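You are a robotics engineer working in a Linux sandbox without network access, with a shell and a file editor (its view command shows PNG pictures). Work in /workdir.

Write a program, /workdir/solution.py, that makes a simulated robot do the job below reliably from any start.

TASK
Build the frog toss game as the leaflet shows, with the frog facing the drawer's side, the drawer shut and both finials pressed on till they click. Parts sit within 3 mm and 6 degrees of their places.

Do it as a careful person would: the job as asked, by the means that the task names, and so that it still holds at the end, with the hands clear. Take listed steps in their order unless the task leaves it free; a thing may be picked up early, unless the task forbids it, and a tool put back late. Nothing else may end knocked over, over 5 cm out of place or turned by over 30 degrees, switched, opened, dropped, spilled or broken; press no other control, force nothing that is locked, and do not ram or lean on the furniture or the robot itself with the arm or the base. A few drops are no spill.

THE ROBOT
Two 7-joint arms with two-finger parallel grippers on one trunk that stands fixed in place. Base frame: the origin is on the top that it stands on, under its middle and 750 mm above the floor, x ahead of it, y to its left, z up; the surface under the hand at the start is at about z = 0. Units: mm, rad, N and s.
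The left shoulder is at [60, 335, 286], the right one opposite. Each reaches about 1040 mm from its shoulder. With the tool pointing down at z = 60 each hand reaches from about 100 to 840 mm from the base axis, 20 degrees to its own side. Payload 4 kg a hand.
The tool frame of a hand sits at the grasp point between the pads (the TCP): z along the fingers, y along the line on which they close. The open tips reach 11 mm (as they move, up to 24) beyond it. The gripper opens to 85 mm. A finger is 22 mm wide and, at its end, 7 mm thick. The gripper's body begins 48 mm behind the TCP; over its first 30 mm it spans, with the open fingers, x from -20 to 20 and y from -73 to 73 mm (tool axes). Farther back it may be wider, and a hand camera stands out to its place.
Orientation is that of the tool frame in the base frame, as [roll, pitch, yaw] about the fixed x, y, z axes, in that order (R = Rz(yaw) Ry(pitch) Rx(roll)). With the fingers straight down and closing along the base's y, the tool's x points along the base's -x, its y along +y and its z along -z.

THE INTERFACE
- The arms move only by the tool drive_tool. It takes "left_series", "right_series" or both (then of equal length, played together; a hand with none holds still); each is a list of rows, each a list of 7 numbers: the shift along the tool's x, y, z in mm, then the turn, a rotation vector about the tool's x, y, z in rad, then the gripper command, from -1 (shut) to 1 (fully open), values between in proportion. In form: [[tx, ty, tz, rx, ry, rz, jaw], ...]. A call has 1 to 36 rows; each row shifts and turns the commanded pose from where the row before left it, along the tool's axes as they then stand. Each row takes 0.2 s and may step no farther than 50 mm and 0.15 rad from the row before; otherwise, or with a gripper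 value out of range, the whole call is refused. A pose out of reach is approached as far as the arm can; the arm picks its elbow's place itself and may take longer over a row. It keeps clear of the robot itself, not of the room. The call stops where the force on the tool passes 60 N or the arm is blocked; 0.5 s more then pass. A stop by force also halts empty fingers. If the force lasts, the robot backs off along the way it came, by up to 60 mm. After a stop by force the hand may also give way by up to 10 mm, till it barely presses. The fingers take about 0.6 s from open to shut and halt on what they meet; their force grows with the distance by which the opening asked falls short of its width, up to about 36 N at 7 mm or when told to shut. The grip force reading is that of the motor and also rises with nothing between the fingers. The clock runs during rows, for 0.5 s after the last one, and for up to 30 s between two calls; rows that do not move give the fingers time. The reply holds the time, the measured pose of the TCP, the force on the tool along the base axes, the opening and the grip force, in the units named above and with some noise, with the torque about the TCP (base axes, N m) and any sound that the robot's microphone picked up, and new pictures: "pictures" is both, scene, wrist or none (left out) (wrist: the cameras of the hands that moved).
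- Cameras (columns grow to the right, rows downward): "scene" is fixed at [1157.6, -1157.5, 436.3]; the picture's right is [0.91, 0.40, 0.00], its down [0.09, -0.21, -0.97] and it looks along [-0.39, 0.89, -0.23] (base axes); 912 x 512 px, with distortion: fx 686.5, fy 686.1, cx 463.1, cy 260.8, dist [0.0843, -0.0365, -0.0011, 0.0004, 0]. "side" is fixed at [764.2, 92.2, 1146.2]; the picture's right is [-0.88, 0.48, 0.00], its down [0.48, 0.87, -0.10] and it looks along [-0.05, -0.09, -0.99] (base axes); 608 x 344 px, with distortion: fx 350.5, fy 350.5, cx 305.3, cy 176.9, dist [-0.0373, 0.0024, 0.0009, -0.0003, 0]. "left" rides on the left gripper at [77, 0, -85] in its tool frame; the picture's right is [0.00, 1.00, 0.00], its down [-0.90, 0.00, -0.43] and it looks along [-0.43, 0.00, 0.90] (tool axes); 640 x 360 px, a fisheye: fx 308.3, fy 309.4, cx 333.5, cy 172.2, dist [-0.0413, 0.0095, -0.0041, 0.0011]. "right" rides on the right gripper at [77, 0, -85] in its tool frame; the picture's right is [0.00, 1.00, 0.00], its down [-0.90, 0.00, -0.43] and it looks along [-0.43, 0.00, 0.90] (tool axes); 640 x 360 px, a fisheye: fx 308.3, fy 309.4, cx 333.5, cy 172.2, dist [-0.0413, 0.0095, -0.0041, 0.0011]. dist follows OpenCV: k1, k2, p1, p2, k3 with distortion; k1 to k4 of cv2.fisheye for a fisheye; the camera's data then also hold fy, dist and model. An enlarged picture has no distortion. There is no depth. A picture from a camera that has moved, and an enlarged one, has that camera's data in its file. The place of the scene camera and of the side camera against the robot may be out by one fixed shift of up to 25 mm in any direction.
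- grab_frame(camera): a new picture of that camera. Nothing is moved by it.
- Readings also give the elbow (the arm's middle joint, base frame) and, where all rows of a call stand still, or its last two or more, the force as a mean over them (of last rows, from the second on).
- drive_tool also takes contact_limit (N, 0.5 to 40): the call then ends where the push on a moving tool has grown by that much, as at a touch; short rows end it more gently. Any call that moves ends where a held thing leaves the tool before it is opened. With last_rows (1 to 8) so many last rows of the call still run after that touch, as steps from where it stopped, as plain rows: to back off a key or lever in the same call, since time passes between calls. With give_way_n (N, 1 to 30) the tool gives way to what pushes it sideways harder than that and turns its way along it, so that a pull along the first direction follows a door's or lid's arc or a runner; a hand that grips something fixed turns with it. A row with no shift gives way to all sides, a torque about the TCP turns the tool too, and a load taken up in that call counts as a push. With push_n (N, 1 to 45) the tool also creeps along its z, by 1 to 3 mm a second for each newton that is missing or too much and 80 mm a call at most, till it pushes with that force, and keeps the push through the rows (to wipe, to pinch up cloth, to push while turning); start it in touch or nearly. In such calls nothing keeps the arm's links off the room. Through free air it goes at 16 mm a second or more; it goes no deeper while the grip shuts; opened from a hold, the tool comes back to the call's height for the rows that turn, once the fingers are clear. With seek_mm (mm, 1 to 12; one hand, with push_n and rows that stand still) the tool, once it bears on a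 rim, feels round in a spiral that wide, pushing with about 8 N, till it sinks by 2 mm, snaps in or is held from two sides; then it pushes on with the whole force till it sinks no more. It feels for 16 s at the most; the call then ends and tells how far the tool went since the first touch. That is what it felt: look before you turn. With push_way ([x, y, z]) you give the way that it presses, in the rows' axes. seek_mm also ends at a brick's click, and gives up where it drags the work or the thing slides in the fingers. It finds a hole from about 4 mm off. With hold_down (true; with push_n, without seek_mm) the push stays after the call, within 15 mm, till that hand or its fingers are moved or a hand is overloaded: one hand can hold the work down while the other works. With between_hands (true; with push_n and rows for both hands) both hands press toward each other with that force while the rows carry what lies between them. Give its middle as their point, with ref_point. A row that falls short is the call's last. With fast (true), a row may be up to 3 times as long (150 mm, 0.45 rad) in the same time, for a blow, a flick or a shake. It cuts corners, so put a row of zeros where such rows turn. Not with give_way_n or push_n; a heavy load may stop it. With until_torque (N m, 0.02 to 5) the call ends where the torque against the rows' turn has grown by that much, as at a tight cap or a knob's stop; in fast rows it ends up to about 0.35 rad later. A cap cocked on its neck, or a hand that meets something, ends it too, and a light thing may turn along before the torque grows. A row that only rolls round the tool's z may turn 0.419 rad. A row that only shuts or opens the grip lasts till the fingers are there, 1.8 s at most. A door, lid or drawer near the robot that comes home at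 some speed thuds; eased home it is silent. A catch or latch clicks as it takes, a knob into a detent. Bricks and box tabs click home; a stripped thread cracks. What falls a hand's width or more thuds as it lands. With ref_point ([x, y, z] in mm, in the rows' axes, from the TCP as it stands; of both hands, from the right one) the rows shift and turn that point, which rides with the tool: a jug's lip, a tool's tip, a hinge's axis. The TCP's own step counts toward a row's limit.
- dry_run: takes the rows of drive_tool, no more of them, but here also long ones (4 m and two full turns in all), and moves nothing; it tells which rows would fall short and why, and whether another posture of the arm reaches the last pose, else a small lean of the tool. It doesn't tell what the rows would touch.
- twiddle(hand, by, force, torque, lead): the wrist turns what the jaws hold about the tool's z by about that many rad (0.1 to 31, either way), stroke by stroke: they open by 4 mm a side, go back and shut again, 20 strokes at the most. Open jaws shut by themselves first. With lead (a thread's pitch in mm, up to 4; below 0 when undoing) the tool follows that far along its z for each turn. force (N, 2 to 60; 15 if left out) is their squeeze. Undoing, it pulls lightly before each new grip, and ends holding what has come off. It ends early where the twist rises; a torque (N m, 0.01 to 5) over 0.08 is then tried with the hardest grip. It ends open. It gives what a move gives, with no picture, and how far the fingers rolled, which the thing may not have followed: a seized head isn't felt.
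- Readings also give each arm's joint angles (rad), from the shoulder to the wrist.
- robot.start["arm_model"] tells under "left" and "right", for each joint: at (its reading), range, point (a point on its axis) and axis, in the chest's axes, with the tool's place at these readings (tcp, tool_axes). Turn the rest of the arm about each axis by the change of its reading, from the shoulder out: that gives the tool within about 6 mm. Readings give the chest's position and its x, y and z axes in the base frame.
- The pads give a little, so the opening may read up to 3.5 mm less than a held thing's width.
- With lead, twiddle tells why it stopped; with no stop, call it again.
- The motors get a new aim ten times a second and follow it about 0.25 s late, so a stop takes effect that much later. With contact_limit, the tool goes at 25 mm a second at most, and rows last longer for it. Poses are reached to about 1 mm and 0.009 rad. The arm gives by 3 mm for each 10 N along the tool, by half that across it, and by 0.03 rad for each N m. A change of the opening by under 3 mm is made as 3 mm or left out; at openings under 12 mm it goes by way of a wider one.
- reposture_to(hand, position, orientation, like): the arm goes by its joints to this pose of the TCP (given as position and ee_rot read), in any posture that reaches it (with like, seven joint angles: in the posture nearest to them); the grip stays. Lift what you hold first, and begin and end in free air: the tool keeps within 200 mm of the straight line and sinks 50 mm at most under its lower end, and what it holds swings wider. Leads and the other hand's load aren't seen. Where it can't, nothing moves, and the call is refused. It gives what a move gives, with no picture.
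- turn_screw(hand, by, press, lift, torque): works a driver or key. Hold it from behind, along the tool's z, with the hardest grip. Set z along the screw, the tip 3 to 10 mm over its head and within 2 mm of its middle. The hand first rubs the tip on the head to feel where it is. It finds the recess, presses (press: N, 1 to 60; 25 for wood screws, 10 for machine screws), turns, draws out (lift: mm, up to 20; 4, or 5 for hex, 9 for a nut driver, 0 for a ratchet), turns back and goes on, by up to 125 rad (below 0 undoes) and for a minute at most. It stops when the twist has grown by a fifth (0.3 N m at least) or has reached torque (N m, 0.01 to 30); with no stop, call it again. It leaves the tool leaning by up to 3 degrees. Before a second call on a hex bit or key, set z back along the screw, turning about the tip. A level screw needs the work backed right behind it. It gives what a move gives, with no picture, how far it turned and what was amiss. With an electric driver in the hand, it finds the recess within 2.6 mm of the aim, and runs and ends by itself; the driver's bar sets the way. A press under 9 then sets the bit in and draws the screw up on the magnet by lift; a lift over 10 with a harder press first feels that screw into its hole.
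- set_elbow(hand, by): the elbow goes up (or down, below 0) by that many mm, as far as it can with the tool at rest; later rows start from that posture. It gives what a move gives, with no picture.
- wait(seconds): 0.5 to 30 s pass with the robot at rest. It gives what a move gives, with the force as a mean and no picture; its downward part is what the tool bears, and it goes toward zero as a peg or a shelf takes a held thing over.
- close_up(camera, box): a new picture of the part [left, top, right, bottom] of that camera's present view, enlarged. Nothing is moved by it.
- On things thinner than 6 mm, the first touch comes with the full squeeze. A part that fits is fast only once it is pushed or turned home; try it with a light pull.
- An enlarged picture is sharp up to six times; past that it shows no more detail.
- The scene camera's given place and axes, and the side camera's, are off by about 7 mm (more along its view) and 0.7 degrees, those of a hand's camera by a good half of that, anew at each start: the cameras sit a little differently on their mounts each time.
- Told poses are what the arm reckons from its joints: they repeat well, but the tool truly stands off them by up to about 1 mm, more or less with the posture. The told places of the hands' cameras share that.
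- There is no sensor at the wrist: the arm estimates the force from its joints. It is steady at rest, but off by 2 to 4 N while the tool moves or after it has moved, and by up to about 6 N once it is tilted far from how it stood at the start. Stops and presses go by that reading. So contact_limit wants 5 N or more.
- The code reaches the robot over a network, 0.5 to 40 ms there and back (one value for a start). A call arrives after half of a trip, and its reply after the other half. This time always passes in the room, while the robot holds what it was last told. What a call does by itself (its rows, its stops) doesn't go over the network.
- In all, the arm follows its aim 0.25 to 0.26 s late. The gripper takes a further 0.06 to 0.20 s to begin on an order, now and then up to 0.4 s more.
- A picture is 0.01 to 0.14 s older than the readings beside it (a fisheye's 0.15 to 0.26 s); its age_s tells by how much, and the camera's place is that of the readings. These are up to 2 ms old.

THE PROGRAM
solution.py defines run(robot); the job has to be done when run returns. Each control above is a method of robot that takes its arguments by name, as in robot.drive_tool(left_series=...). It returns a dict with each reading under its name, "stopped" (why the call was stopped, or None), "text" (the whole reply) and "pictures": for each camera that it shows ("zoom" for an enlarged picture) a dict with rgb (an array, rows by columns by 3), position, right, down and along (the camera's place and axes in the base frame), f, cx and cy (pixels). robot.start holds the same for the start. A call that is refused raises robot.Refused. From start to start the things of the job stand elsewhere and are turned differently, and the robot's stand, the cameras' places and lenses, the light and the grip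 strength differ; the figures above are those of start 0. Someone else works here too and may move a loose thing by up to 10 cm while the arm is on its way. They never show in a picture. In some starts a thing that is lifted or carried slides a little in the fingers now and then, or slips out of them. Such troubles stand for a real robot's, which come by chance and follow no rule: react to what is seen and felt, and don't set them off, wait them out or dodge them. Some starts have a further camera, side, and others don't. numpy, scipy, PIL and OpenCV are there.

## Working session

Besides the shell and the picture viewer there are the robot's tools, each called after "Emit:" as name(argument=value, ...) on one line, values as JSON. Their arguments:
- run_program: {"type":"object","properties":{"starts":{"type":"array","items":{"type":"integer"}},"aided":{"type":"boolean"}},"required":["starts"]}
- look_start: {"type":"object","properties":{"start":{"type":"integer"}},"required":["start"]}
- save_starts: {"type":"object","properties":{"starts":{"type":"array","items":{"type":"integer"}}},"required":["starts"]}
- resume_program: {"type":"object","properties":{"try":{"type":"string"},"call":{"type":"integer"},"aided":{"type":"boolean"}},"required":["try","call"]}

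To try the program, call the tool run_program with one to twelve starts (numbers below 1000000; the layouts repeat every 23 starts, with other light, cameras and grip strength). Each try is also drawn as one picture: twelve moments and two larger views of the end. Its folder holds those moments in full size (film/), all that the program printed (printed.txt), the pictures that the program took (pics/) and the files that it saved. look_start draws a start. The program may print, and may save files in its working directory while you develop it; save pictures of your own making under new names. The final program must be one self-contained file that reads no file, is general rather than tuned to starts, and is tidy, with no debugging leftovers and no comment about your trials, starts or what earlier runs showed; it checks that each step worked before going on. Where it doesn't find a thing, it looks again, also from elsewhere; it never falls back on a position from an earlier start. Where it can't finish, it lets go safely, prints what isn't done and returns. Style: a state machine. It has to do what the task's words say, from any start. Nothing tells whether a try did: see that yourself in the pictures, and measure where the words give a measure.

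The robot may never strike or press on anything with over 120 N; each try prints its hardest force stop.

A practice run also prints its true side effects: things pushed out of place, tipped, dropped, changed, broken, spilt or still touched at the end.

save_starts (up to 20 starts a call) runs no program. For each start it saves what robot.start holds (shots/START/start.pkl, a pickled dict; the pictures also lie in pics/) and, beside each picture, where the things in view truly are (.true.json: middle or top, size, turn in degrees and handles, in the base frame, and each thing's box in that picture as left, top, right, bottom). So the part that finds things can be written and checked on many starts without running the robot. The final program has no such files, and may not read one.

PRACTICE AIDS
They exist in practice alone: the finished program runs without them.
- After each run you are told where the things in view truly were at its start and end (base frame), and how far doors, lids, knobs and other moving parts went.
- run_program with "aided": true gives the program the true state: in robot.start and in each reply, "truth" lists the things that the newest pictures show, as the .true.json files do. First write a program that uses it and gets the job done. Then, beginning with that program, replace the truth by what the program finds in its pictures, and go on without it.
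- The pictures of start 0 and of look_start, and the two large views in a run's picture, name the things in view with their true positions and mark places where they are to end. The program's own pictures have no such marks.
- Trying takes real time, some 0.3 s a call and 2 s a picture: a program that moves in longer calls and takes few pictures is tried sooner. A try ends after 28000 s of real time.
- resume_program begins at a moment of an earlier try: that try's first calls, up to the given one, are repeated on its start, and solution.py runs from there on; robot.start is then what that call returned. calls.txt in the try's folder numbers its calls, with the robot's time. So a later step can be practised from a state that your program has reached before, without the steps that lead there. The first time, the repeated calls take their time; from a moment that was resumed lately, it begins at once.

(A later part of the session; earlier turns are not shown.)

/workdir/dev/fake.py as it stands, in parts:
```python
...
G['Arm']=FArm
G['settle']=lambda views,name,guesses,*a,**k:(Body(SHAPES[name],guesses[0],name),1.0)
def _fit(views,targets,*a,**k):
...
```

```bash
cd /workdir && sed -i 's/Body(SHAPES\[name\],guesses\[0\],name),1.0)/Body(SHAPES[name],guesses[len(guesses)\/\/2],name),1.0)/' dev/fake.py && cat dev/all.sh && (T=280 W=400 nohup dev/all.sh 7 14 16 21 22 0 1 2 3 6 8 9 17 18 19 20 > view/all.txt 2>&1 &) ; cat src/35_finding.py
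```

```text
#!/bin/bash
cd /workdir/dev; printf '%s\n' "$@" | OMP_NUM_THREADS=1 OPENBLAS_NUM_THREADS=1 xargs -P2 -I{} sh -c 'timeout ${T:-150} python3 why.py {} 2>&1 | tail -4 || true; ' | cut -c1-${W:-420}


# --------------------------------------------------------------------------------------
# Finding things: the large ones in views from above, the small ones as lumps of their colour
# --------------------------------------------------------------------------------------

CELL = 6.0
CHART = np.stack(np.meshgrid(np.arange(-60, 1000, CELL), np.arange(-780, 780, CELL), indexing="ij"), -1)
GOOD_FIT = 0.72


class Backdrop:
    """What one view shows of the known bodies, worked out on a coarse grid of its pixels."""

    def __init__(self, view, bodies):
        self.view, self.T = view, view.T
        self.stride = 4 if view.lens.model == "fisheye" else 6
        pixels = np.stack(np.meshgrid(*[np.arange(0.0, n + self.stride, self.stride) for n in view.lens.size]), -1)
        rays = view.lens.rays(pixels).reshape(-1, 3) @ self.T[:3, :3].T
        depth, _, colour, _ = cast(self.T[:3, 3], rays, bodies + view.robot_parts)
        depth, self.colour = depth.reshape(pixels.shape[:2]), colour.reshape(pixels.shape[:2])
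        self.depth = np.minimum(ndimage.maximum_filter(depth, 2) + 1, ndimage.minimum_filter(depth, 3) + 15)

    def evidence(self, points, colour, lenient=False):
        """For each point: whether the view shows it, how well it matches the colour (if lenient, it or
        what is right beside it), and whether what lies behind it might look the same."""
        local = apply(inv(self.T), points)
        pixels = self.view.lens.project(local)
        seen = self.view.lens.inside(pixels)
        pixels = np.where(seen[:, None], pixels, 0)
        cell, pixel = tuple(np.rint(pixels / self.stride).astype(int).T[::-1]), np.rint(pixels).astype(int)
        seen &= np.linalg.norm(local, axis=1) < self.depth[cell]
        doubtful = ndimage.binary_dilation(CONFUSABLE[colour][self.colour], np.ones((3, 3)))[cell]
        match = matches(self.view.smooth, colour)
        if lenient:
            match = cv2.dilate(match, np.ones((2 * self.stride - 5,) * 2, np.uint8))
        return seen, match[pixel[:, 1], pixel[:, 0]], doubtful


def top_view(backdrops, colour, z, unseen=0.0):
    """A chart of how well the level z matches the colour, as a mean over the views."""
    points = np.c_[CHART.reshape(-1, 2), np.full(CHART[..., 0].size, z)]
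    total, count = 0.3 * unseen, 0.3
    for backdrop in backdrops:
        seen, match, _ = backdrop.evidence(points, colour)
        total, count = total + seen * ramp(match, 0.4, 0.9), count + seen
    return (total / count).reshape(CHART.shape[:2]).astype(np.float32)


def chart_places(layers, count, turns=range(0, 360, 4)):
    """The best poses of a pattern. A layer is a chart and rectangles (x, y, weight), the later over the earlier."""
    reach = int(max(np.abs(corners(x, y, 0)).max() for _, patches in layers for x, y, _ in patches) * 1.42 / CELL) + 1
    offsets = np.stack(np.meshgrid(*[np.arange(-reach, reach + 1) * CELL] * 2, indexing="ij"), -1)
    scores = np.zeros((len(turns),) + CHART.shape[:2], np.float32)
    for k, degrees in enumerate(turns):
        local = offsets @ turn(EZ, degrees)[:2, :2]
        for chart, patches in layers:
            kernel, free = np.zeros(local.shape[:2], np.float32), True
            for x, y, weight in patches[::-1]:
                low, high = corners(x, y, 0)[[0, -1], :2]
                inside = ((local >= low) & (local <= high)).all(-1) & free
                kernel[inside], free = weight / max(inside.sum(), 1), free & ~inside
            scores[k] += cv2.filter2D(chart, -1, kernel, borderType=cv2.BORDER_CONSTANT)
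    places = []
    for _ in range(count):
        k, i, j = np.unravel_index(scores.argmax(), scores.shape)
        places.append(shift(*CHART[i, j]) @ turn(EZ, turns[k]))
        alike = np.abs((np.array(turns) - turns[k] + 180) % 360 - 180) < 25
        scores[alike, max(i - 7, 0):i + 8, max(j - 7, 0):j + 8] = -9
    return places


def loose(T, pivot, spread_mm, spread_degrees):
    """A chain for the pose T that may shift along the outer frame's axes and turn about the pivot."""
    return [Joint(shift(*pivot), spread_mm, spread_degrees), moved(T, -np.asarray(pivot))]


def settle(views, name, guesses, spreads, others, reaches, **options):
    """The best fit of a shape from several first guesses: its body, and the share of its edges found."""
    results = []
    for T in guesses:
        body = Body(SHAPES[name], T, name)
        chain = loose(T, body.middle, *spreads)
        share = fit(views, [(body, chain)], chain[:1], others, reaches, **options)[0]
        results.append((body, share))
    return max(results, key=lambda result: result[1])


FLAT = ((10, 10, 0.2), (0.02, 0.02, 3))


def find_cabinet(views):
    """The cabinet. Matching it in all the views also tells how the cameras sit on their mounts."""
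    blue = top_view([Backdrop(view, []) for view in views], BLUE, DECK)
    T = chart_places([(blue, [(150, 115, -1), (130, 95, 1)])], 1, range(0, 180, 3))[0]
    mounts = list({view.arm.mount for view in views})
    for _ in range(2):
        joint = Joint(T, *FLAT)
        fit(views, [(Body(SHAPES["cabinet"], T), [joint])], [joint] + mounts, [], (10, 7, 5, 3))
        cabinet, share = settle(views, "cabinet", [joint.T @ flip for flip in HALF_TURN], FLAT, [], (3, 2))
        T = cabinet.T
    return cabinet, share


def find_table(green):
    """The table's top: the rectangle round the large green regions of a chart."""
    labels, _ = ndimage.label(ndimage.binary_opening(green > 0.3, iterations=2))
    areas = np.bincount(labels[labels > 0])
    region = (areas > 0.1 * areas.max())[labels]
    (x, y), (length, width), degrees = cv2.minAreaRect(CHART[region].astype(np.float32))
    return Body(Shape([box(length / 2, width / 2, (-20, 0), GREEN)], 1e3), shift(x, y) @ turn(EZ, degrees), "table")


def within(table, points, margin):
    """Whether points lie over the table, at least this far from its edge."""
    return (np.abs((points[..., :2] - table.T[:2, 3]) @ table.T[:2, :2]) < table.shape.high[:2] - margin).all(-1)


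def bare_table(backdrops, table):
    """A chart that is low where something covers the table."""
    return np.where(within(table, CHART, 6), ramp(top_view(backdrops, GREEN, 0, 0.15), 0, 0.4), np.float32(0.7))


def find_leaflet(views, backdrops, green, others):
    white = top_view(backdrops, WHITE, 0)
    places = chart_places([(green, [(240, (-30, 80), 1), (210, (0, 150), -1)]), (white, [(240, (-30, 80), -1), (210, (0, 150), 1.5)])], 3)
    return settle(views, "leaflet", places, FLAT, others, (20, 14, 8, 4), outline_only=True)


def find_drawer(views, backdrops, others):
    red, wood = top_view(backdrops, RED, 35), top_view(backdrops, WOOD, 12) + top_view(backdrops, WHITE, 12) / 2
    places = chart_places([(red, [(130, (-30, 30), -0.7), (105, (-12, 4), 1.5)]),
                           (np.minimum(wood, 0.7), [(130, (-40, 180), -1), (100, (0, 150), 1)])], 2)
    return settle(views, "drawer", [moved(T, 6 * EZ) for T in places], ((10, 10, 4), (0.5, 0.5, 3)), others, (12, 7, 3))


def find_tray(views, backdrops, name, green, others):
    """A tray, by its outline and its holders."""
    shape = SHAPES[name]
    x, y = zip(shape.solids[0].low[:2], shape.solids[0].high[:2])
    rim = [np.add(ends, (-24, 24)) for ends in (x, y)]
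    holders = [(*zip(s.low[:2], s.high[:2]), 0.1) for s in shape.solids if s.colour == WOOD and s.radius > 14][:6]
    layers = [(top_view(backdrops, BROWN, TRAY, 0.4), [(*rim, -1), (x, y, 1)]), (green, [(*rim, 0.7), (x, y, -1.5)]),
              (top_view(backdrops, WOOD, 20), holders)]
    places = chart_places(layers, 4, range(0, 360, 3))
    return settle(views, name, places, FLAT, others, (10, 6, 3), most=120)


def coloured_space(backdrops, points, colour, bodies, trust):
    """For points in space: how well the views agree that something of this colour is there (0 to 1).
    A match in front of something that looks alike counts only by the share trust."""
    alive, support, objection = np.arange(len(points)), np.zeros(len(points)), np.zeros(len(points))
    for backdrop in backdrops:
        seen, match, doubtful = backdrop.evidence(points[alive], colour, trust > 0)
        weight = seen * (1.0 if backdrop.view.lens.model == "fisheye" else 3.0)
        support[alive] += weight * np.where(doubtful, trust * match, ramp(match, 0.3, 1))
        objection[alive] += weight * ramp(match, 0.45, 0.1)
        alive = alive[objection[alive] < 2.5]
    alive = alive[gaps(spheres_at(points[alive]), bodies, 2, table=False) > 0.5]
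    score = np.zeros(len(points))
    score[alive] = support[alive] / (support[alive] + 3 * objection[alive] + 0.6)
    return score


def lattice(low, high, spacing):
    return np.stack(np.meshgrid(*[np.arange(a, b, spacing) for a, b in zip(low, high)], indexing="ij"), -1)


class Lump:
    """Something of one colour whose kind and pose aren't known yet."""

    def __init__(self, points, colour):
        self.points, self.colour, self.views, self.sights = points, colour, [], []
        self.middle = (points.min(0) + points.max(0)) / 2
        self.size = np.linalg.norm(np.ptp(points, axis=0)) + 6
        low, high = points.min(0) - 4, points.max(0) + 4
        self.body = Body(Shape([box(*zip(low * [1, 1, 0], high), UNKNOWN)], 1e3), np.eye(4), "lump")


def find_lumps(backdrops, colour, bodies, table, low, high, spacing=4.0):
    """Lumps of a colour over the table within a box, the largest first."""
    points = lattice(low, high, spacing)
    over = within(table, points, -10)
    filled = np.zeros(over.shape, bool)
    filled[over] = coloured_space(backdrops, points[over], colour, bodies, 0.0) > 0.6
    labels, _ = ndimage.label(ndimage.binary_dilation(filled), np.ones((3, 3, 3)))
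    groups = [points[where][filled[where] & (labels[where] == k + 1)] for k, where in enumerate(ndimage.find_objects(labels))]
    groups.sort(key=len, reverse=True)
    return [Lump(group, colour) for group in groups if len(group) * spacing ** 3 > 900]


def even_turns(count):
    """Rotations spread evenly over all there are."""
    s = np.arange(count) + 0.5
    r, q, a, b = np.sqrt(s / count), np.sqrt(1 - s / count), 2 * np.pi * s / 2 ** 0.5, 2 * np.pi * s / 1.533751168755
    return Rotation.from_quat(np.c_[r * np.sin(a), r * np.cos(a), q * np.sin(b), q * np.cos(b)]).as_matrix()


def scattered(points, count, apart_by=0.0):
    """Some of the points, each as far as can be from those before it."""
    chosen, distance = [0], np.linalg.norm(points - points[0], axis=1)
    while len(chosen) < count and distance.max() > apart_by:
        chosen.append(distance.argmax())
        distance = np.minimum(distance, np.linalg.norm(points - points[chosen[-1]], axis=1))
    return points[chosen]


@functools.lru_cache(maxsize=None)
def skin(name):
    """Points on the part's surface where it has its main colour."""
    shape = SHAPES[name]
    painted = Shape([s for s in shape.solids if s.colour == KINDS[name][0]], 2.0).marks
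    return scattered(painted[shape.clearance(painted) > -0.3], 60)


def misfit(name, A, B):
    """How far two poses of a part are apart (mm, degrees), given that some turns don't change it."""
    middle = shift(*SHAPES[name].middle)
    return min((apart(A @ middle, B @ S @ middle) for S in KINDS[name][2]), key=lambda d: d[1])


def spins(part):
    """The poses that a part may have without having left its place."""
    return [part.T @ turn(EX, a) for a in range(-40, 50, 10)] if part.name == "wheel" else [part.T]


def lookalikes(name, T):
    """The poses in which a part has much the same outline as in this one."""
    if "post" in name:
        flip = shift(z=SHAPES[name].solids[0].high[2]) @ turn(EX, 180)
        return [T @ F @ turn(EZ, a) for F in (np.eye(4), flip) for a in (0, 90, 180, 270)]
    return [T]


class Hull:
    """The space round a lump that its colour may fill, as far as the views can tell."""

    def __init__(self, lump, views, bodies):
        self.spacing = max(1.6, lump.size / 70)
        self.low = np.maximum(lump.points.min(0) - 22, (-1e4, -1e4, -3))
        points = lattice(self.low, lump.points.max(0) + 22, self.spacing)
        backdrops = [Backdrop(view, bodies) for view in views]
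        score = coloured_space(backdrops, points.reshape(-1, 3), lump.colour, bodies, 0.35)
        self.filled = score.reshape(points.shape[:3]) > 0.45
        self.filled |= ndimage.binary_closing(self.filled, iterations=2)
        distance = ndimage.distance_transform_edt(~self.filled) * self.spacing
        self.distance = ndimage.gaussian_filter(distance, 0.8)
        self.slope = np.stack(np.gradient(self.distance, self.spacing), -1)
        self.seeds = scattered(np.vstack([lump.points.mean(0), lump.points]), 12, 17)

    def poses(self, name, count):
        """The poses in which the part fits in best."""
        points = skin(name)
        centre, turns = points.mean(0), even_turns(max(900 // len(KINDS[name][2]), 80))
        R, p = np.tile(turns, (len(self.seeds), 1, 1)), np.repeat(self.seeds, len(turns), axis=0)
        for keep in (1e5, 1e5, 2500, 2500, 1200, 600, 600, 400, 400, 400, 400, 400):
            arms = (points - centre) @ R.transpose(0, 2, 1)
            exact = (arms + p[:, None] - self.low) / self.spacing
            cell = np.clip(np.rint(exact), 0, np.array(self.filled.shape) - 1).astype(int)
            index = tuple(np.moveaxis(cell, -1, 0))
            slope = self.slope[index]
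            out = np.maximum(self.distance[index] + (slope * (exact - cell)).sum(-1) * self.spacing, 0)
            best = np.argsort((out ** 2).mean(1))[:int(keep)]
            R, p, out, J = R[best], p[best], out[best], np.concatenate([slope[best], np.cross(arms[best], slope[best])], -1)
            damping = np.diag([0.5] * 3 + [0.5 * SHAPES[name].radius ** 2] * 3)
            step = np.linalg.solve(J.transpose(0, 2, 1) @ J + damping, -J.transpose(0, 2, 1) @ out[..., None])[..., 0]
            R, p = Rotation.from_rotvec(step[:, 3:]).as_matrix() @ R, p + step[:, :3]
        costs, looks = np.sqrt((out ** 2).mean(1)), []
        for k in np.flatnonzero(costs < min(1.5 * costs[0] + 0.5, 2.5)):
            look = (points - centre) @ R[k].T + p[k]
            if all(SHAPES[name].clearance(apply(inv(other), look)).max() > 0.16 * SHAPES[name].radius for other in looks):
                looks += lookalikes(name, pose(R[k], p[k] - R[k] @ centre))
            if len(looks) >= count:
                break
        return looks


def recognise(views, name, guesses, bodies):
    """The best fit of a part among several poses that are right to within a few mm."""
    trials = [settle(views, name, [T], (4, 15), bodies, (3.5, 2), most=90) for T in guesses]
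    trials.sort(key=lambda trial: -trial[1])
    body, share = settle(views, name, [body.T for body, _ in trials[:3]], (3, 10), bodies, (2, 1.2, 1))
    outside = apply(body.T, skin(name)[skin(name)[:, 2] >= 0])
    return body, share * np.mean(gaps(spheres_at(outside), bodies, 1) > -2.5)
```

```bash
cd /workdir && cat src/70_scene.py
```

```text
# --------------------------------------------------------------------------------------
# The scene: what is known of the things, and the moving and looking that keep it up to date
# --------------------------------------------------------------------------------------

# Places of the left hand (x, y, z, heading); the right hand's are their mirror images
READY, PARKED = (420, 300, 390, 25), (450, 480, 340, 140)
SURVEY = ((340, 450, 385, 35), (590, 450, 360, 35), (540, 190, 365, 90), (560, 220, 365, 165), (430, 430, 385, 250))


class Setback(Exception):
    """Something didn't go as planned."""


def overhead(side, x, y, z, degrees):
    return moved(turn(EZ, degrees * side) @ DOWN, (x, y * side, z))


def novelty(views, point):
    """Rates lines of sight by how much they differ from those of earlier views."""
    earlier = np.array([unit(point - view.T[:3, 3]) for view in views]).reshape(-1, 3)
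    return lambda sights: np.degrees(np.arccos((sights @ earlier.T).max(1, initial=0.57).clip(max=1))) / 7


class Scene:
    """The two arms and the things on the table."""

    def __init__(self, robot):
        self.robot, self.arms = robot, [Arm(robot, "left", 1), Arm(robot, "right", -1)]
        self.table = self.cabinet = None
        self.fixtures, self.loose, self.lumps = [], [], []
        self.built = {}     # the parts that are built in, each with a joint for its pose in the cabinet's frame

    @property
    def things(self):
        return ([self.cabinet] if self.cabinet else []) + list(self.built) + self.fixtures + self.loose

    @property
    def obstacles(self):
        return self.things + [lump.body for lump in self.lumps]

    @property
    def scenery(self):
        return ([self.table] if self.table else []) + self.things

    def missing(self, name):
        return KINDS[name][1] - sum(part.name == name for part in self.things)

    def build_in(self, part, T):
        self.loose.remove(part)
        self.built[part] = Joint(inv(self.cabinet.T) @ T, *PLAY.get(part.name, (0.3, 0.4)))

    def take_out(self, part):
        del self.built[part]
        self.loose.append(part)

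    def other(self, arm):
        return self.arms[arm is self.arms[0]]

    # ---- moving ----

    def space(self, arm, also=()):
        return Space(arm, self.other(arm), self.obstacles + list(also))

    def travel(self, arm, legs):
        if legs and not arm.follow([T for leg in legs for T in leg.steps()] + [legs[-1].B] * 2):
            raise Setback(f"the {arm.name} arm was stopped on its way: {arm.stopped}")
        arm.resettle()

    def go(self, arm, goal):
        """Takes a hand to a pose by a clear way; the other hand makes room if it has to."""
        self.untwist(arm)
        other = self.other(arm)
        crowded = np.linalg.norm(other.T[:2, 3] - goal[:2, 3]) < 260 and not other.load
        legs = None if crowded else self.space(arm).route(goal)
        for making_room in (other, arm, other):
            if legs is None:
                self.park(making_room)
                legs = self.space(arm).route(goal)
        if legs is None:
            raise Setback(f"the {arm.name} hand has no clear way")
        self.travel(arm, legs)

    def park(self, arm):
        self.travel(arm, self.space(arm).route(overhead(arm.side, *PARKED)))

    def untwist(self, arm):
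        """A twisted arm goes up into free air and takes its usual posture."""
        if arm.twisted(arm.T):
            parked = overhead(arm.side, *PARKED)
            self.travel(arm, self.space(arm).route(parked) or self.space(arm).route(pose(arm.aim[:3, :3], parked[:3, 3])))
            if arm.T[2, 3] > PARKED[2] - 10:
                arm.reposture(parked)

    def get_ready(self):
        """Takes both hands up over the table, with the elbows raised."""
        for arm in sorted(self.arms, key=lambda arm: -arm.T[2, 3]):
            ready = overhead(arm.side, *READY)
            if self.cabinet:
                self.go(arm, ready)
            else:
                arm.straight(pose(arm.aim[:3, :3], ready[:3, 3]) if arm.twisted(ready) else ready, rest=2)
            if arm.twisted(ready) or arm.joints[1] < 0:
                arm.reposture(ready)

    # ---- looking ----

    def view(self, arm, point=None, size=None, wobble=None):
        """A view from where the hand is: enlarged round a point, or all of it. None if the point is out of view."""
        picture = arm.zoom(point, size) if size else self.robot.grab_frame(camera=arm.name)["pictures"][arm.name]
        return picture and arm.view(picture, wobble, [self.other(arm)])

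    def find_vantage(self, arm, points, hidden_by, worth, distances, elevations, also=()):
        """The legs of a way to where the hand's camera sees the points well, or None."""
        self.untwist(arm)
        space = self.space(arm, also)
        poses, sights, seconds = space.vantages(points.mean(0), distances, elevations)
        costs, best, least, shares, failures = seconds - worth(sights), None, np.inf, {}, 0
        for k in np.argsort(costs)[:900]:
            if costs[k] >= least - 0.5 or failures > 8:
                break
            eye = tuple(np.rint((poses[k] @ arm.camera)[:3, 3]))
            if eye not in shares:
                shares[eye] = space.seen_share(poses[k], points, hidden_by)
            cost = costs[k] + 14 * max(0.9 - shares[eye], 0)
            if shares[eye] > 0.3 and cost < least - 0.5 and space.clear(poses[k], 25):
                legs = space.route(poses[k])
                failures += legs is None
                if legs is not None:
                    best, least = legs, cost
        return best

    def look_round(self, point, size, count, views=(), body=None, distances=(230, 290), elevations=(42, 55, 70), arms=None):
        """Adds to some views of a point till there are so many, each from another side."""
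        views, hidden_by = list(views), [b for b in self.obstacles if b is not body]
        for arm in arms or sorted(self.arms, key=lambda arm: (arm.load is not None, -arm.side * point[1])):
            if len(views) < count and np.linalg.norm(self.other(arm).T[:2, 3] - point[:2]) < 330:
                self.park(self.other(arm))
            while len(views) < count:
                legs = self.find_vantage(arm, point + corners(9, 9, 6), hidden_by, novelty(views, point), distances, elevations)
                self.travel(arm, legs)
                view = legs is not None and self.view(arm, point, size)
                if not view:
                    break
                views.append(view)
        return views

    def overview(self):
        """Views of the whole table, taken by both hands at once."""
        self.get_ready()
        views = []
        for stop in SURVEY:
            ways = [self.space(arm).leg(arm.aim, overhead(arm.side, *stop)).steps() for arm in self.arms]
            ways = [way + [way[-1]] * (max(map(len, ways)) + 3 - len(way)) for way in ways]
            reply = self.robot.drive_tool(pictures="wrist", **{f"{arm.name}_series": arm.rows(way)
                                                               for arm, way in zip(self.arms, ways)})
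            if not all([arm.arrived(reply, way) for arm, way in zip(self.arms, ways)]):
                raise Setback("an arm was stopped while it looked over the table")
            views += [arm.view(reply["pictures"][arm.name], None, [self.other(arm)]) for arm in self.arms]
        return views

    def measure(self, views, reaches, targets=(), joints=(), spreads=((2, 2, 0.1), (0.01, 0.01, 1)), **options):
        """Fits the cabinet with all that is built in, and further targets. Gives each body's share of edges found."""
        base = Joint(self.cabinet.T, *spreads)
        targets = [*targets, (self.cabinet, [base])] + [(part, [base, seat]) for part, seat in self.built.items()]
        joints = [*joints, base, *self.built.values(), *{view.wobble: None for view in views}]
        shares = fit(views, targets, joints, self.scenery, reaches, **options)
        return {body: share for (body, _), share in zip(targets, shares)}

    # ---- finding ----

    def survey(self):
        """Looks over the table and finds all that it can."""
        views, first = self.overview(), not self.table
        self.lumps = []
        self.locate_cabinet(views)
        if first:
            self.table = find_table(top_view([Backdrop(view, [self.cabinet]) for view in views], GREEN, 0))
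        self.locate_drawer(views)
        self.locate_fixtures(views)
        self.suppose_in_holders()
        if first:
            self.calibrate(views)
        self.confirm_parts(views)
        self.locate_drawer(views)
        self.find_parts(views, np.array([150, -750, 2]), np.array([950, 750, 75]))

    def locate_cabinet(self, views):
        if self.cabinet and self.measure(views, (8, 4, 2), spreads=FLAT)[self.cabinet] > 0.55:
            return
        cabinet, share = find_cabinet(views)
        log("cabinet", show(cabinet.T), round(share, 2))  # dev
        if share < 0.4:
            raise Setback("the cabinet wasn't found")
        self.cabinet = self.cabinet or cabinet
        self.cabinet.T = cabinet.T
        self.measure(views, (3, 2), spreads=FLAT)

    def look_for_cabinet(self, arm):
        views = self.look_round(apply(self.cabinet.T, (0, 0, DECK)), None, 3, (), self.cabinet, (300, 360), (50, 65), [arm])
        if not views:
            raise Setback("the cabinet can't be looked at")
        self.locate_cabinet(views)

    def locate_drawer(self, views):
        if self.missing("drawer") > 0:
            drawer, share = find_drawer(views, [Backdrop(view, self.things) for view in views], self.scenery)
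            log("drawer", show(drawer.T), round(share, 2))  # dev
            self.loose += [drawer] * (share > 0.5)

    def locate_fixtures(self, views):
        """Finds the trays and the leaflet, unless they are where they were."""
        if self.fixtures and all(settle(views, b.name, [b.T], (0.1, 0.02), [other for other in self.scenery if other is not b], (2,))[1] > 0.4
                                 for b in self.fixtures):
            return
        self.fixtures = []
        backdrops = [Backdrop(view, self.things) for view in views]
        green = bare_table(backdrops, self.table)
        for name in HOLDERS:
            tray, share = find_tray(views, backdrops, name, green, self.scenery)
            log(name, show(tray.T), round(share, 2))  # dev
            self.fixtures.append(tray)
        backdrops = [Backdrop(view, self.things) for view in views]
        self.fixtures.append(find_leaflet(views, backdrops, bare_table(backdrops, self.table), self.scenery)[0])

    def suppose_in_holders(self):
        """Large parts are looked for in their holders first."""
        self.loose += [part for name in KINDS if name not in SMALL_PARTS and self.missing(name) > 0 for part in self.in_holders(name)
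                       if all(np.linalg.norm(part.middle - other.middle) > 25 for other in self.loose)]

    def in_holders(self, name):
        return [Body(SHAPES[name], tray.T @ T, name) for tray in self.fixtures
                for kind, T in HOLDERS.get(tray.name, ()) if kind == name]

    def calibrate(self, views):
        """Works out how the cameras sit on their mounts, from close views of the cabinet as well."""
        point = apply(self.cabinet.T, (0, 0, DECK))
        for arm in self.arms:
            views = views + self.look_round(point, 330, 2, (), self.cabinet, (330,), (50, 65), [arm])
        trays = [(tray, [Joint(tray.T, *FLAT)]) for tray in self.fixtures if tray.name in HOLDERS]
        wood_tray, (joint,) = trays[-1]
        held = [(part, [joint, inv(wood_tray.T) @ part.T]) for part in self.loose if KINDS[part.name][0] in (RED, WHITE)]
        joints = [chain[0] for _, chain in trays] + [arm.mount for arm in self.arms]
        shares = self.measure(views, (3, 2), trays + held, joints, FLAT, most=100)
        for arm in self.arms:
            arm.mount.spread /= 50
            arm.mount.reset(arm.mount.T)
        log("calibrated", np.array(list(shares.values())), *[np.r_[arm.mount.T[:3, 3], np.degrees(rotvec(arm.mount.T))] for arm in self.arms])  # dev

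    def confirm_parts(self, views):
        """Forgets the loose parts that the views don't show where they are thought to be."""
        for part in list(self.loose):
            others = [body for body in self.scenery if body is not part]
            found, share = settle(views, part.name, spins(part), (1.5, 2), others, (3, 2))
            log("confirm", part.name, np.array(apart(found.T, part.T)), round(share, 2))  # dev
            if share < 0.45:
                self.loose.remove(part)
            elif part.name not in SMALL_PARTS:
                part.T = found.T

    def wanted(self, colour):
        return [name for name, kind in KINDS.items() if kind[0] == colour and self.missing(name) > 0]

    def lumps_in(self, views, colours, low, high):
        backdrops = [Backdrop(view, self.scenery) for view in views]
        return [lump for colour in colours for lump in find_lumps(backdrops, colour, self.things, self.table, low, high)]

    def find_parts(self, views, low, high):
        """Finds the missing parts that lie within a box. What it can't make out stays an obstacle."""
        waiting = self.lumps_in(views, [colour for colour in (BRASS, RED, WHITE) if self.wanted(colour)], low, high)
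        self.lumps = [lump for lump in self.lumps if ((lump.middle < low) | (lump.middle > high)).any()] + waiting
        log("lumps", [(l.colour, l.middle.round(), len(l.points)) for l in waiting])  # dev
        for _ in range(16):
            waiting = [lump for lump in waiting if self.wanted(lump.colour)]
            if not waiting:
                break
            lump = max(waiting, key=lambda lump: (lump.colour, len(lump.points)))
            waiting.remove(lump)
            close = self.identify(lump, views)
            if close:
                rest = self.lumps_in(close + views, [lump.colour], lump.points.min(0) - 4, lump.points.max(0) + 5)
                self.lumps = [other for other in self.lumps if other is not lump] + rest
                waiting += rest
        self.lumps = [lump for lump in self.lumps if self.wanted(lump.colour)]

    def identify(self, lump, wide):
        """Looks at a lump till it knows a part in it. Gives the close views if it does."""
        views = []
        for count in (3, 5):
            views = self.look_round(lump.middle, max(130, lump.size + 45), count, views, lump.body)
            hull = Hull(lump, views + wide, self.scenery)
            for name in self.wanted(lump.colour) if len(views) > 1 else ():
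                guesses = hull.poses(name, 10) + [part.T for part in self.in_holders(name)
                                                  if np.linalg.norm(part.middle - lump.middle) < 25]
                part, share = recognise(views, name, guesses, self.scenery) if guesses else (None, 0)
                log("identify", lump.middle.round(), len(views), name, len(guesses), round(share, 2), part and show(part.T))  # dev
                if share > GOOD_FIT:
                    snap("found", views[:2], [part], self.scenery)  # dev
                    self.loose.append(part)
                    return views
            if not hull.filled.any():
                break
        return None

    def search(self, point):
        """Looks for the missing parts round a point."""
        point = np.r_[point[:2], 30]
        views = self.look_round(point + 50 * EZ, None, 5, (), self.cabinet, (260, 330), (50, 62, 75))
        self.locate_drawer(views)
        self.find_parts(views, point - (170, 170, 28), point + (170, 170, 110))

    def look_again(self, part, guesses=()):
        """Looks where a part should be. Tells whether it is there; if not, it is forgotten."""
        views = self.look_round(part.middle, 2 * part.shape.radius + 70, 3, (), part)
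        self.loose.remove(part)
        near = settle(views, part.name, [part.T], (6, 20), self.scenery, (9, 6))[0].T
        found, share = recognise(views, part.name, [near, *spins(part), *guesses], self.scenery)
        log("look again", part.name, round(share, 2), found and np.array(apart(found.T, part.T)))  # dev
        if share > (GOOD_FIT if part.name in SMALL_PARTS else 0.55):
            part.T = found.T
            self.loose.append(part)
        return part in self.loose
```

```bash
cd /workdir && cat src/80_builder.py | head -290
```

```text
# --------------------------------------------------------------------------------------
# The state machine. Each state does one thing, checks it, and gives the next state.
# --------------------------------------------------------------------------------------

MOST_SETBACKS = 10      # for one step of the leaflet
HOVER = 22.0            # a part is carried to this far in front of its place
FINIAL_PUSH = 18.0      # N; under a harder push the finial would slide in the fingers
SEEN = 0.5              # a thing is where it is expected if this share of its edges is found
WELL_SEEN = 0.85        # with less, a held part may have slid in the fingers


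def held_chain(name, grip, point):
    """A chain for a held part's pose in the tool's frame. Flat pads leave a flat part few ways to move."""
    degrees = {"frog": 8, "finial": (8, 8, 0.01), "wheel": (15, 4, 3)}.get(name)
    if degrees:
        return [Joint(grip @ shift(*point), 3, degrees), shift(*-point)]
    return loose(grip, apply(grip, point), (3, 0.8, 3), (0.7, 5, 0.7))


def slips(arm, pinch):
    """The ways in which the held part may have slid and swung about the pinched point, in the tool's frame."""
    down, axis = unit(-arm.T[2, :3] * [1, 0, 1]), arm.grip[:3, 0] if arm.load.name == "wheel" else EY
    return [shift(*(pinch + mm * down)) @ turn(axis, degrees) @ shift(*-pinch)
            for mm in (0, 7, 14, 21, -7) for degrees in (0, -9, 9, -18, 18, -28, 28, -40, 40)]


class Builder:

    def __init__(self, robot):
        self.robot, self.scene, self.steps = robot, Scene(robot), leaflet_steps()
        self.plan = self.origin = self.hold = self.last_seen = None
        self.barred, self.cabinet_way, self.cabinet_moves = [], None, 0

    def run(self):
        state = self.survey
        while state:
            log("STATE", state.__name__, self.step and self.step.name)  # dev
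            checkpoint(self, state)  # dev
            try:
                state = state()
            except (Setback, self.robot.Refused) as trouble:
                state = self.after(trouble, self.recover)

    @property
    def step(self):
        """The first step of the leaflet that isn't done."""
        return next((step for step in self.steps if not step.done), None)

    @property
    def arm(self):
        return self.plan.arm

    def after(self, trouble, state):
        """Notes a setback; gives the state that deals with it, unless there were too many."""
        step = self.step or self.steps[-1]
        step.setbacks += 1
        print(f"{step.name}: {trouble}")
        log("SETBACK", trouble)  # dev
        return state if step.setbacks <= MOST_SETBACKS else self.give_up if step.setbacks <= MOST_SETBACKS + 2 else None

    def seat(self, step):
        """The step's place, as it is in the base frame now."""
        return (step.base.part if step.base else self.scene.cabinet).T @ step.place

    def way(self, step):
        return self.scene.cabinet.T[:3, :3] @ step.way

    def goal(self, step):
        """Where the hand is to leave the step's part."""
        return self.seat(step) @ shift(0, -DRAWER_LEFT_OUT, 1.5) if step.name == "drawer" else self.seat(step)

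    def seated(self, part):
        """The pose that the part has if it sits in the step's place."""
        if part.name in ("drawer", "wheel"):
            return part.T
        return min((self.seat(self.step) @ symmetry for symmetry in KINDS[part.name][2]), key=lambda T: apart(T, part.T)[1])

    def tool_before_entry(self, gap, lift=0.0):
        """The tool's pose with the held part lined up, this far from entering its place."""
        step = self.step
        part = moved(self.goal(step) @ self.plan.symmetry, lift * EZ - self.way(step) * (step.stroke + gap))
        return part @ inv(self.arm.grip)

    # ---- finding and planning ----

    def survey(self):
        if self.plan and self.arm.load:
            return self.put_back
        self.scene.survey()
        return self.choose

    def choose(self):
        """Decides what is to be done next."""
        step = self.step
        if any(arm.load for arm in self.scene.arms):
            return self.check_grip
        if not step:
            return self.inspect
        if step.part:
            return self.shut_drawer if step.name == "drawer" else self.press_finial
        parts = [part for part in self.scene.loose if part.name == step.name]
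        if not parts:
            return self.search
        for part in parts:
            if step.takes(part, self.goal(step)):
                self.scene.build_in(part, self.seated(part))
                return self.accept(part)
        return self.make_room if step.name == "drawer" else self.plan_step

    def search(self):
        """Looks for a missing part: where it was last seen, then all over the table."""
        scene, name = self.scene, self.step.name
        spots = [] if self.last_seen is None else [self.last_seen]
        spots += [None] + [body.middle for body in [scene.cabinet] + scene.fixtures[:2]]
        for spot in spots:
            scene.survey() if spot is None else scene.search(spot)
            if any(part.name == name for part in scene.loose):
                return self.choose
        self.step.setbacks += 3
        return self.after("it wasn't found", self.choose)

    def make_room(self):
        """Sees to it that the cabinet stands where the drawer can go in and the hands can work."""
        scene, cabinet = self.scene, self.scene.cabinet
        others = [body for body in scene.obstacles if body is not cabinet]
        for place, in_the_way in cabinet_places(cabinet, scene.table, others, 12 + 25 * self.cabinet_moves)[::3]:
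            log("place", show(place), [b.name for b in in_the_way])  # dev
            if in_the_way:
                lane = Body(Shape([box(150, (-300, 115), (0, 50), UNKNOWN)], 1e3), place)
                self.plan = self.plan_rest(in_the_way[0], also=[lane])
            elif apart(place, cabinet.T)[0] < 0.5 and apart(place, cabinet.T)[1] < 0.5:
                return self.plan_step
            else:
                self.plan, self.cabinet_way = cabinet_plan(scene.arms, cabinet, place, others, self.barred) or (None, None)
            if self.plan:
                return self.approach
        return self.plan_step

    def plan_rest(self, part, goals=(), came_from=None, also=()):
        """A plan to put a part down on a free spot, the better to take it to a goal from there."""
        scene = self.scene
        spots = free_spots(scene.table, [b for b in scene.obstacles if b is not part] + list(also), [part.middle, scene.cabinet.middle], 3)
        return rest_plan(scene.arms, part, spots, scene.obstacles, self.barred, goals, came_from)

    def plan_step(self):
        """Chooses the part, the hand and the grasp. A part that can't go to its place at once is put down another way first."""
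        scene, step = self.scene, self.step
        parts = [part for part in scene.loose if part.name == step.name]
        goals = [self.goal(step) @ symmetry for symmetry in step.turns]
        came_from = -self.way(step) * (step.stroke + HOVER)
        self.plan = best_plan(scene.arms, parts, [(goal, 0) for goal in goals], scene.obstacles, came_from, True, self.barred)
        if self.plan:
            self.plan.symmetry = inv(self.goal(step)) @ self.plan.target
        for part in parts if not self.plan or self.plan.cost > 11 else ():
            detour = self.plan_rest(part, goals[::len(goals) // 8 + 1], came_from)
            if detour and (not self.plan or detour.cost < self.plan.cost + 2 * self.plan.final):
                self.plan = detour
        return self.approach if self.plan else self.after("no grasp was found", self.survey)

    # ---- taking a part ----

    def approach(self):
        """Takes the open hand in front of the part, and looks whether it is still there."""
        scene, plan, arm, part = self.scene, self.plan, self.arm, self.plan.part
        arm.opening, self.last_seen = plan.opening, part.middle
        self.barred.append((arm.side, part.T @ plan.tool))     # should it fail, another grasp comes first
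        scene.go(arm, part.T @ plan.tool @ shift(z=-STANDOFF))
        view = scene.view(arm, apply(part.T, plan.point), min(2 * part.shape.radius + 60, 200))
        others = [body for body in scene.scenery if body is not part]
        spreads = ((3, 3, 0.1), (0.02, 0.02, 2)) if part is scene.cabinet else ((3, 3, 0.8), (1.5, 1.5, 4))
        found, share = settle([view], part.name, spins(part), spreads, others, (4, 2, 1))
        log("standoff", part.name, round(share, 2), found.middle - part.middle, round(apart(found.T, part.T)[1], 1))  # dev
        snap("standoff", [view], [found], others)  # dev
        if share < SEEN:
            return self.after(f"the {part.name} isn't where it was", self.look_again)
        mm, degrees = apart(found.T, part.T)
        part.T = found.T
        if mm > 8 or degrees > 12:
            self.barred.pop()
            return self.after(f"the {part.name} lies otherwise than expected", self.choose)
        return self.grasp

    def look_again(self):
        if self.plan.part is self.scene.cabinet:
            return self.survey
        seat = self.goal(self.step) @ self.plan.symmetry
        near_seat = self.plan.final and np.linalg.norm(seat[:3, 3] - self.plan.part.T[:3, 3]) < 30
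        if not self.scene.look_again(self.plan.part, [seat] * int(near_seat)):
            self.scene.search(self.last_seen)
        return self.choose

    def grasp(self):
        plan, arm, part = self.plan, self.arm, self.plan.part
        tool = part.T @ plan.tool
        arm.straight(tool @ shift(z=20 - STANDOFF))
        reached = arm.creep(tool @ shift(z=-6), 4.0, 10) and arm.creep(arm.corrected(tool), 3.0, 10)
        if reached:
            arm.shut_on(plan.width)
        log("grasp", reached, arm.width, plan.width, (inv(tool) @ arm.T)[:3, 3], arm.force)  # dev
        if not reached or not -(9 if part.name == "wheel" else 5.5) < arm.width - plan.width < 5:
            self.let_go(plan.opening)
            return self.after(f"the fingers missed the {part.name}", self.look_again)
        self.origin = part.T
        arm.load, arm.grip, arm.held_width = part, inv(tool) @ part.T, arm.width
        arm.clicked, self.hold = False, held_chain(part.name, arm.grip, plan.point)
        return self.shift_cabinet if part is self.scene.cabinet else self.lift

    def let_go(self, opening):
        """Opens the fingers and draws them back."""
        arm = self.arm
        arm.load = None
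        arm.set_opening(opening)
        arm.creep(arm.aim @ shift(z=-25), 5.0, 15)
        arm.straight(arm.aim @ shift(z=25 - STANDOFF), rest=2)
        arm.resettle()

    def lift(self):
        arm = self.arm
        if not arm.creep(moved(arm.aim, 40 * EZ), 4.0, 25):
            raise Setback(f"the {arm.load.name} didn't come up: {arm.stopped}")
        return self.check_grip

    def measure_grip(self, watched):
        """Fits the held part in its own hand's camera and, if that watches, in the other hand's."""
        scene, arm, part = self.scene, self.arm, self.arm.load
        point, size = part.middle + 12 * self.way(self.step), 2 * part.shape.radius + 75
        wobble = Joint(np.eye(4), 0.6, 0.08)
        views = [scene.view(arm, point, size, wobble) or scene.view(arm, wobble=wobble)]
        if watched:
            views += filter(None, [scene.view(scene.other(arm), point, size, Joint(np.eye(4), 1.0, 0.15))])
        chain, joint = [arm.T, wobble] + self.hold, self.hold[0]
        before, rest = joint.T, joint.rest

        def trial(slip, reaches, handicap=0.05, **options):
            joint.T, joint.rest = slip @ before, slip @ rest
            return fit(views, [(part, chain)], [joint], scene.scenery, reaches, **options)[0] - handicap, joint.T, joint.rest

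        results = [trial(np.eye(4), (3, 1.5, 1), 0)]
        if results[0][0] < WELL_SEEN:
            likely = sorted(slips(arm, before[:3, 3]), key=lambda slip: -trial(slip, (5, 2.5), most=60)[0])
            results += [trial(slip, (5, 2.5, 1.5, 1)) for slip in likely[:4]]
        share, joint.T, joint.rest = max(results, key=lambda result: result[0])
        shares = scene.measure(views, (3, 1.5, 1, 1), [(part, chain)], [joint]) if watched else {part: share}
        part.T = chain_pose(chain)[0]
        arm.grip = inv(arm.T) @ part.T
        log("grip", part.name, len(views), np.array([r[0] for r in results]), np.array(list(shares.values())[:2]), apply(arm.grip, self.plan.point) - apply(inv(self.plan.tool), self.plan.point), np.degrees(rotvec(arm.grip @ self.plan.tool)), "w", arm.width)  # dev
        snap("grip", views, [part] + ([scene.cabinet] + list(scene.built)) * watched, scene.scenery)  # dev
        return shares

    def check_grip(self):
        arm, plan = self.arm, self.plan
        if arm.width < min(arm.held_width - 1.5, 4):
            return self.dropped
        self.measure_grip(False)
        if plan.final:
            plan.symmetry = min(self.step.turns, key=lambda S: apart(self.goal(self.step) @ S @ inv(arm.grip), plan.target @ plan.tool)[1])
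        return self.put_back if plan.failures > 1 else self.carry if plan.final else self.put_down

    def dropped(self):
        """Looks for a part that has slipped out of the fingers: it may have fallen back, or into its place."""
        scene, arm, part = self.scene, self.arm, self.plan.part
        arm.load, self.last_seen = None, part.middle
        arm.set_opening(self.plan.opening)
        trouble = f"the {part.name} slipped out of the fingers"
        if part is scene.cabinet:
            part.T = shift(*part.T[:2, 3]) @ turn(EZ, heading(part.T))
            return self.after(trouble, self.find_cabinet)
        for T in (self.origin, self.plan.target):
            if np.linalg.norm((T - part.T)[:2, 3]) < 20:
                part.T = T
                return self.after(trouble, self.look_again)
        scene.loose.remove(part)
        return self.after(trouble, self.search)

    def find_cabinet(self):
        """A free hand looks where the cabinet stands."""
        scene, self.plan.cabinet_checked = self.scene, True
        scene.look_for_cabinet(scene.other(self.arm) if self.arm.load else self.arm)
        return self.choose

    # ---- putting down ----

    def shift_cabinet(self):
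        """Lifts the cabinet a little, takes it to its new place and looks where it has come to stand."""
        arm, cabinet = self.arm, self.scene.cabinet
        stops = [arm.aim] + [T @ inv(arm.grip) for T in self.cabinet_way]
        legs = [Leg(A, B) for A, B in zip(stops, stops[1:])]
        if not arm.can_follow(legs):
```

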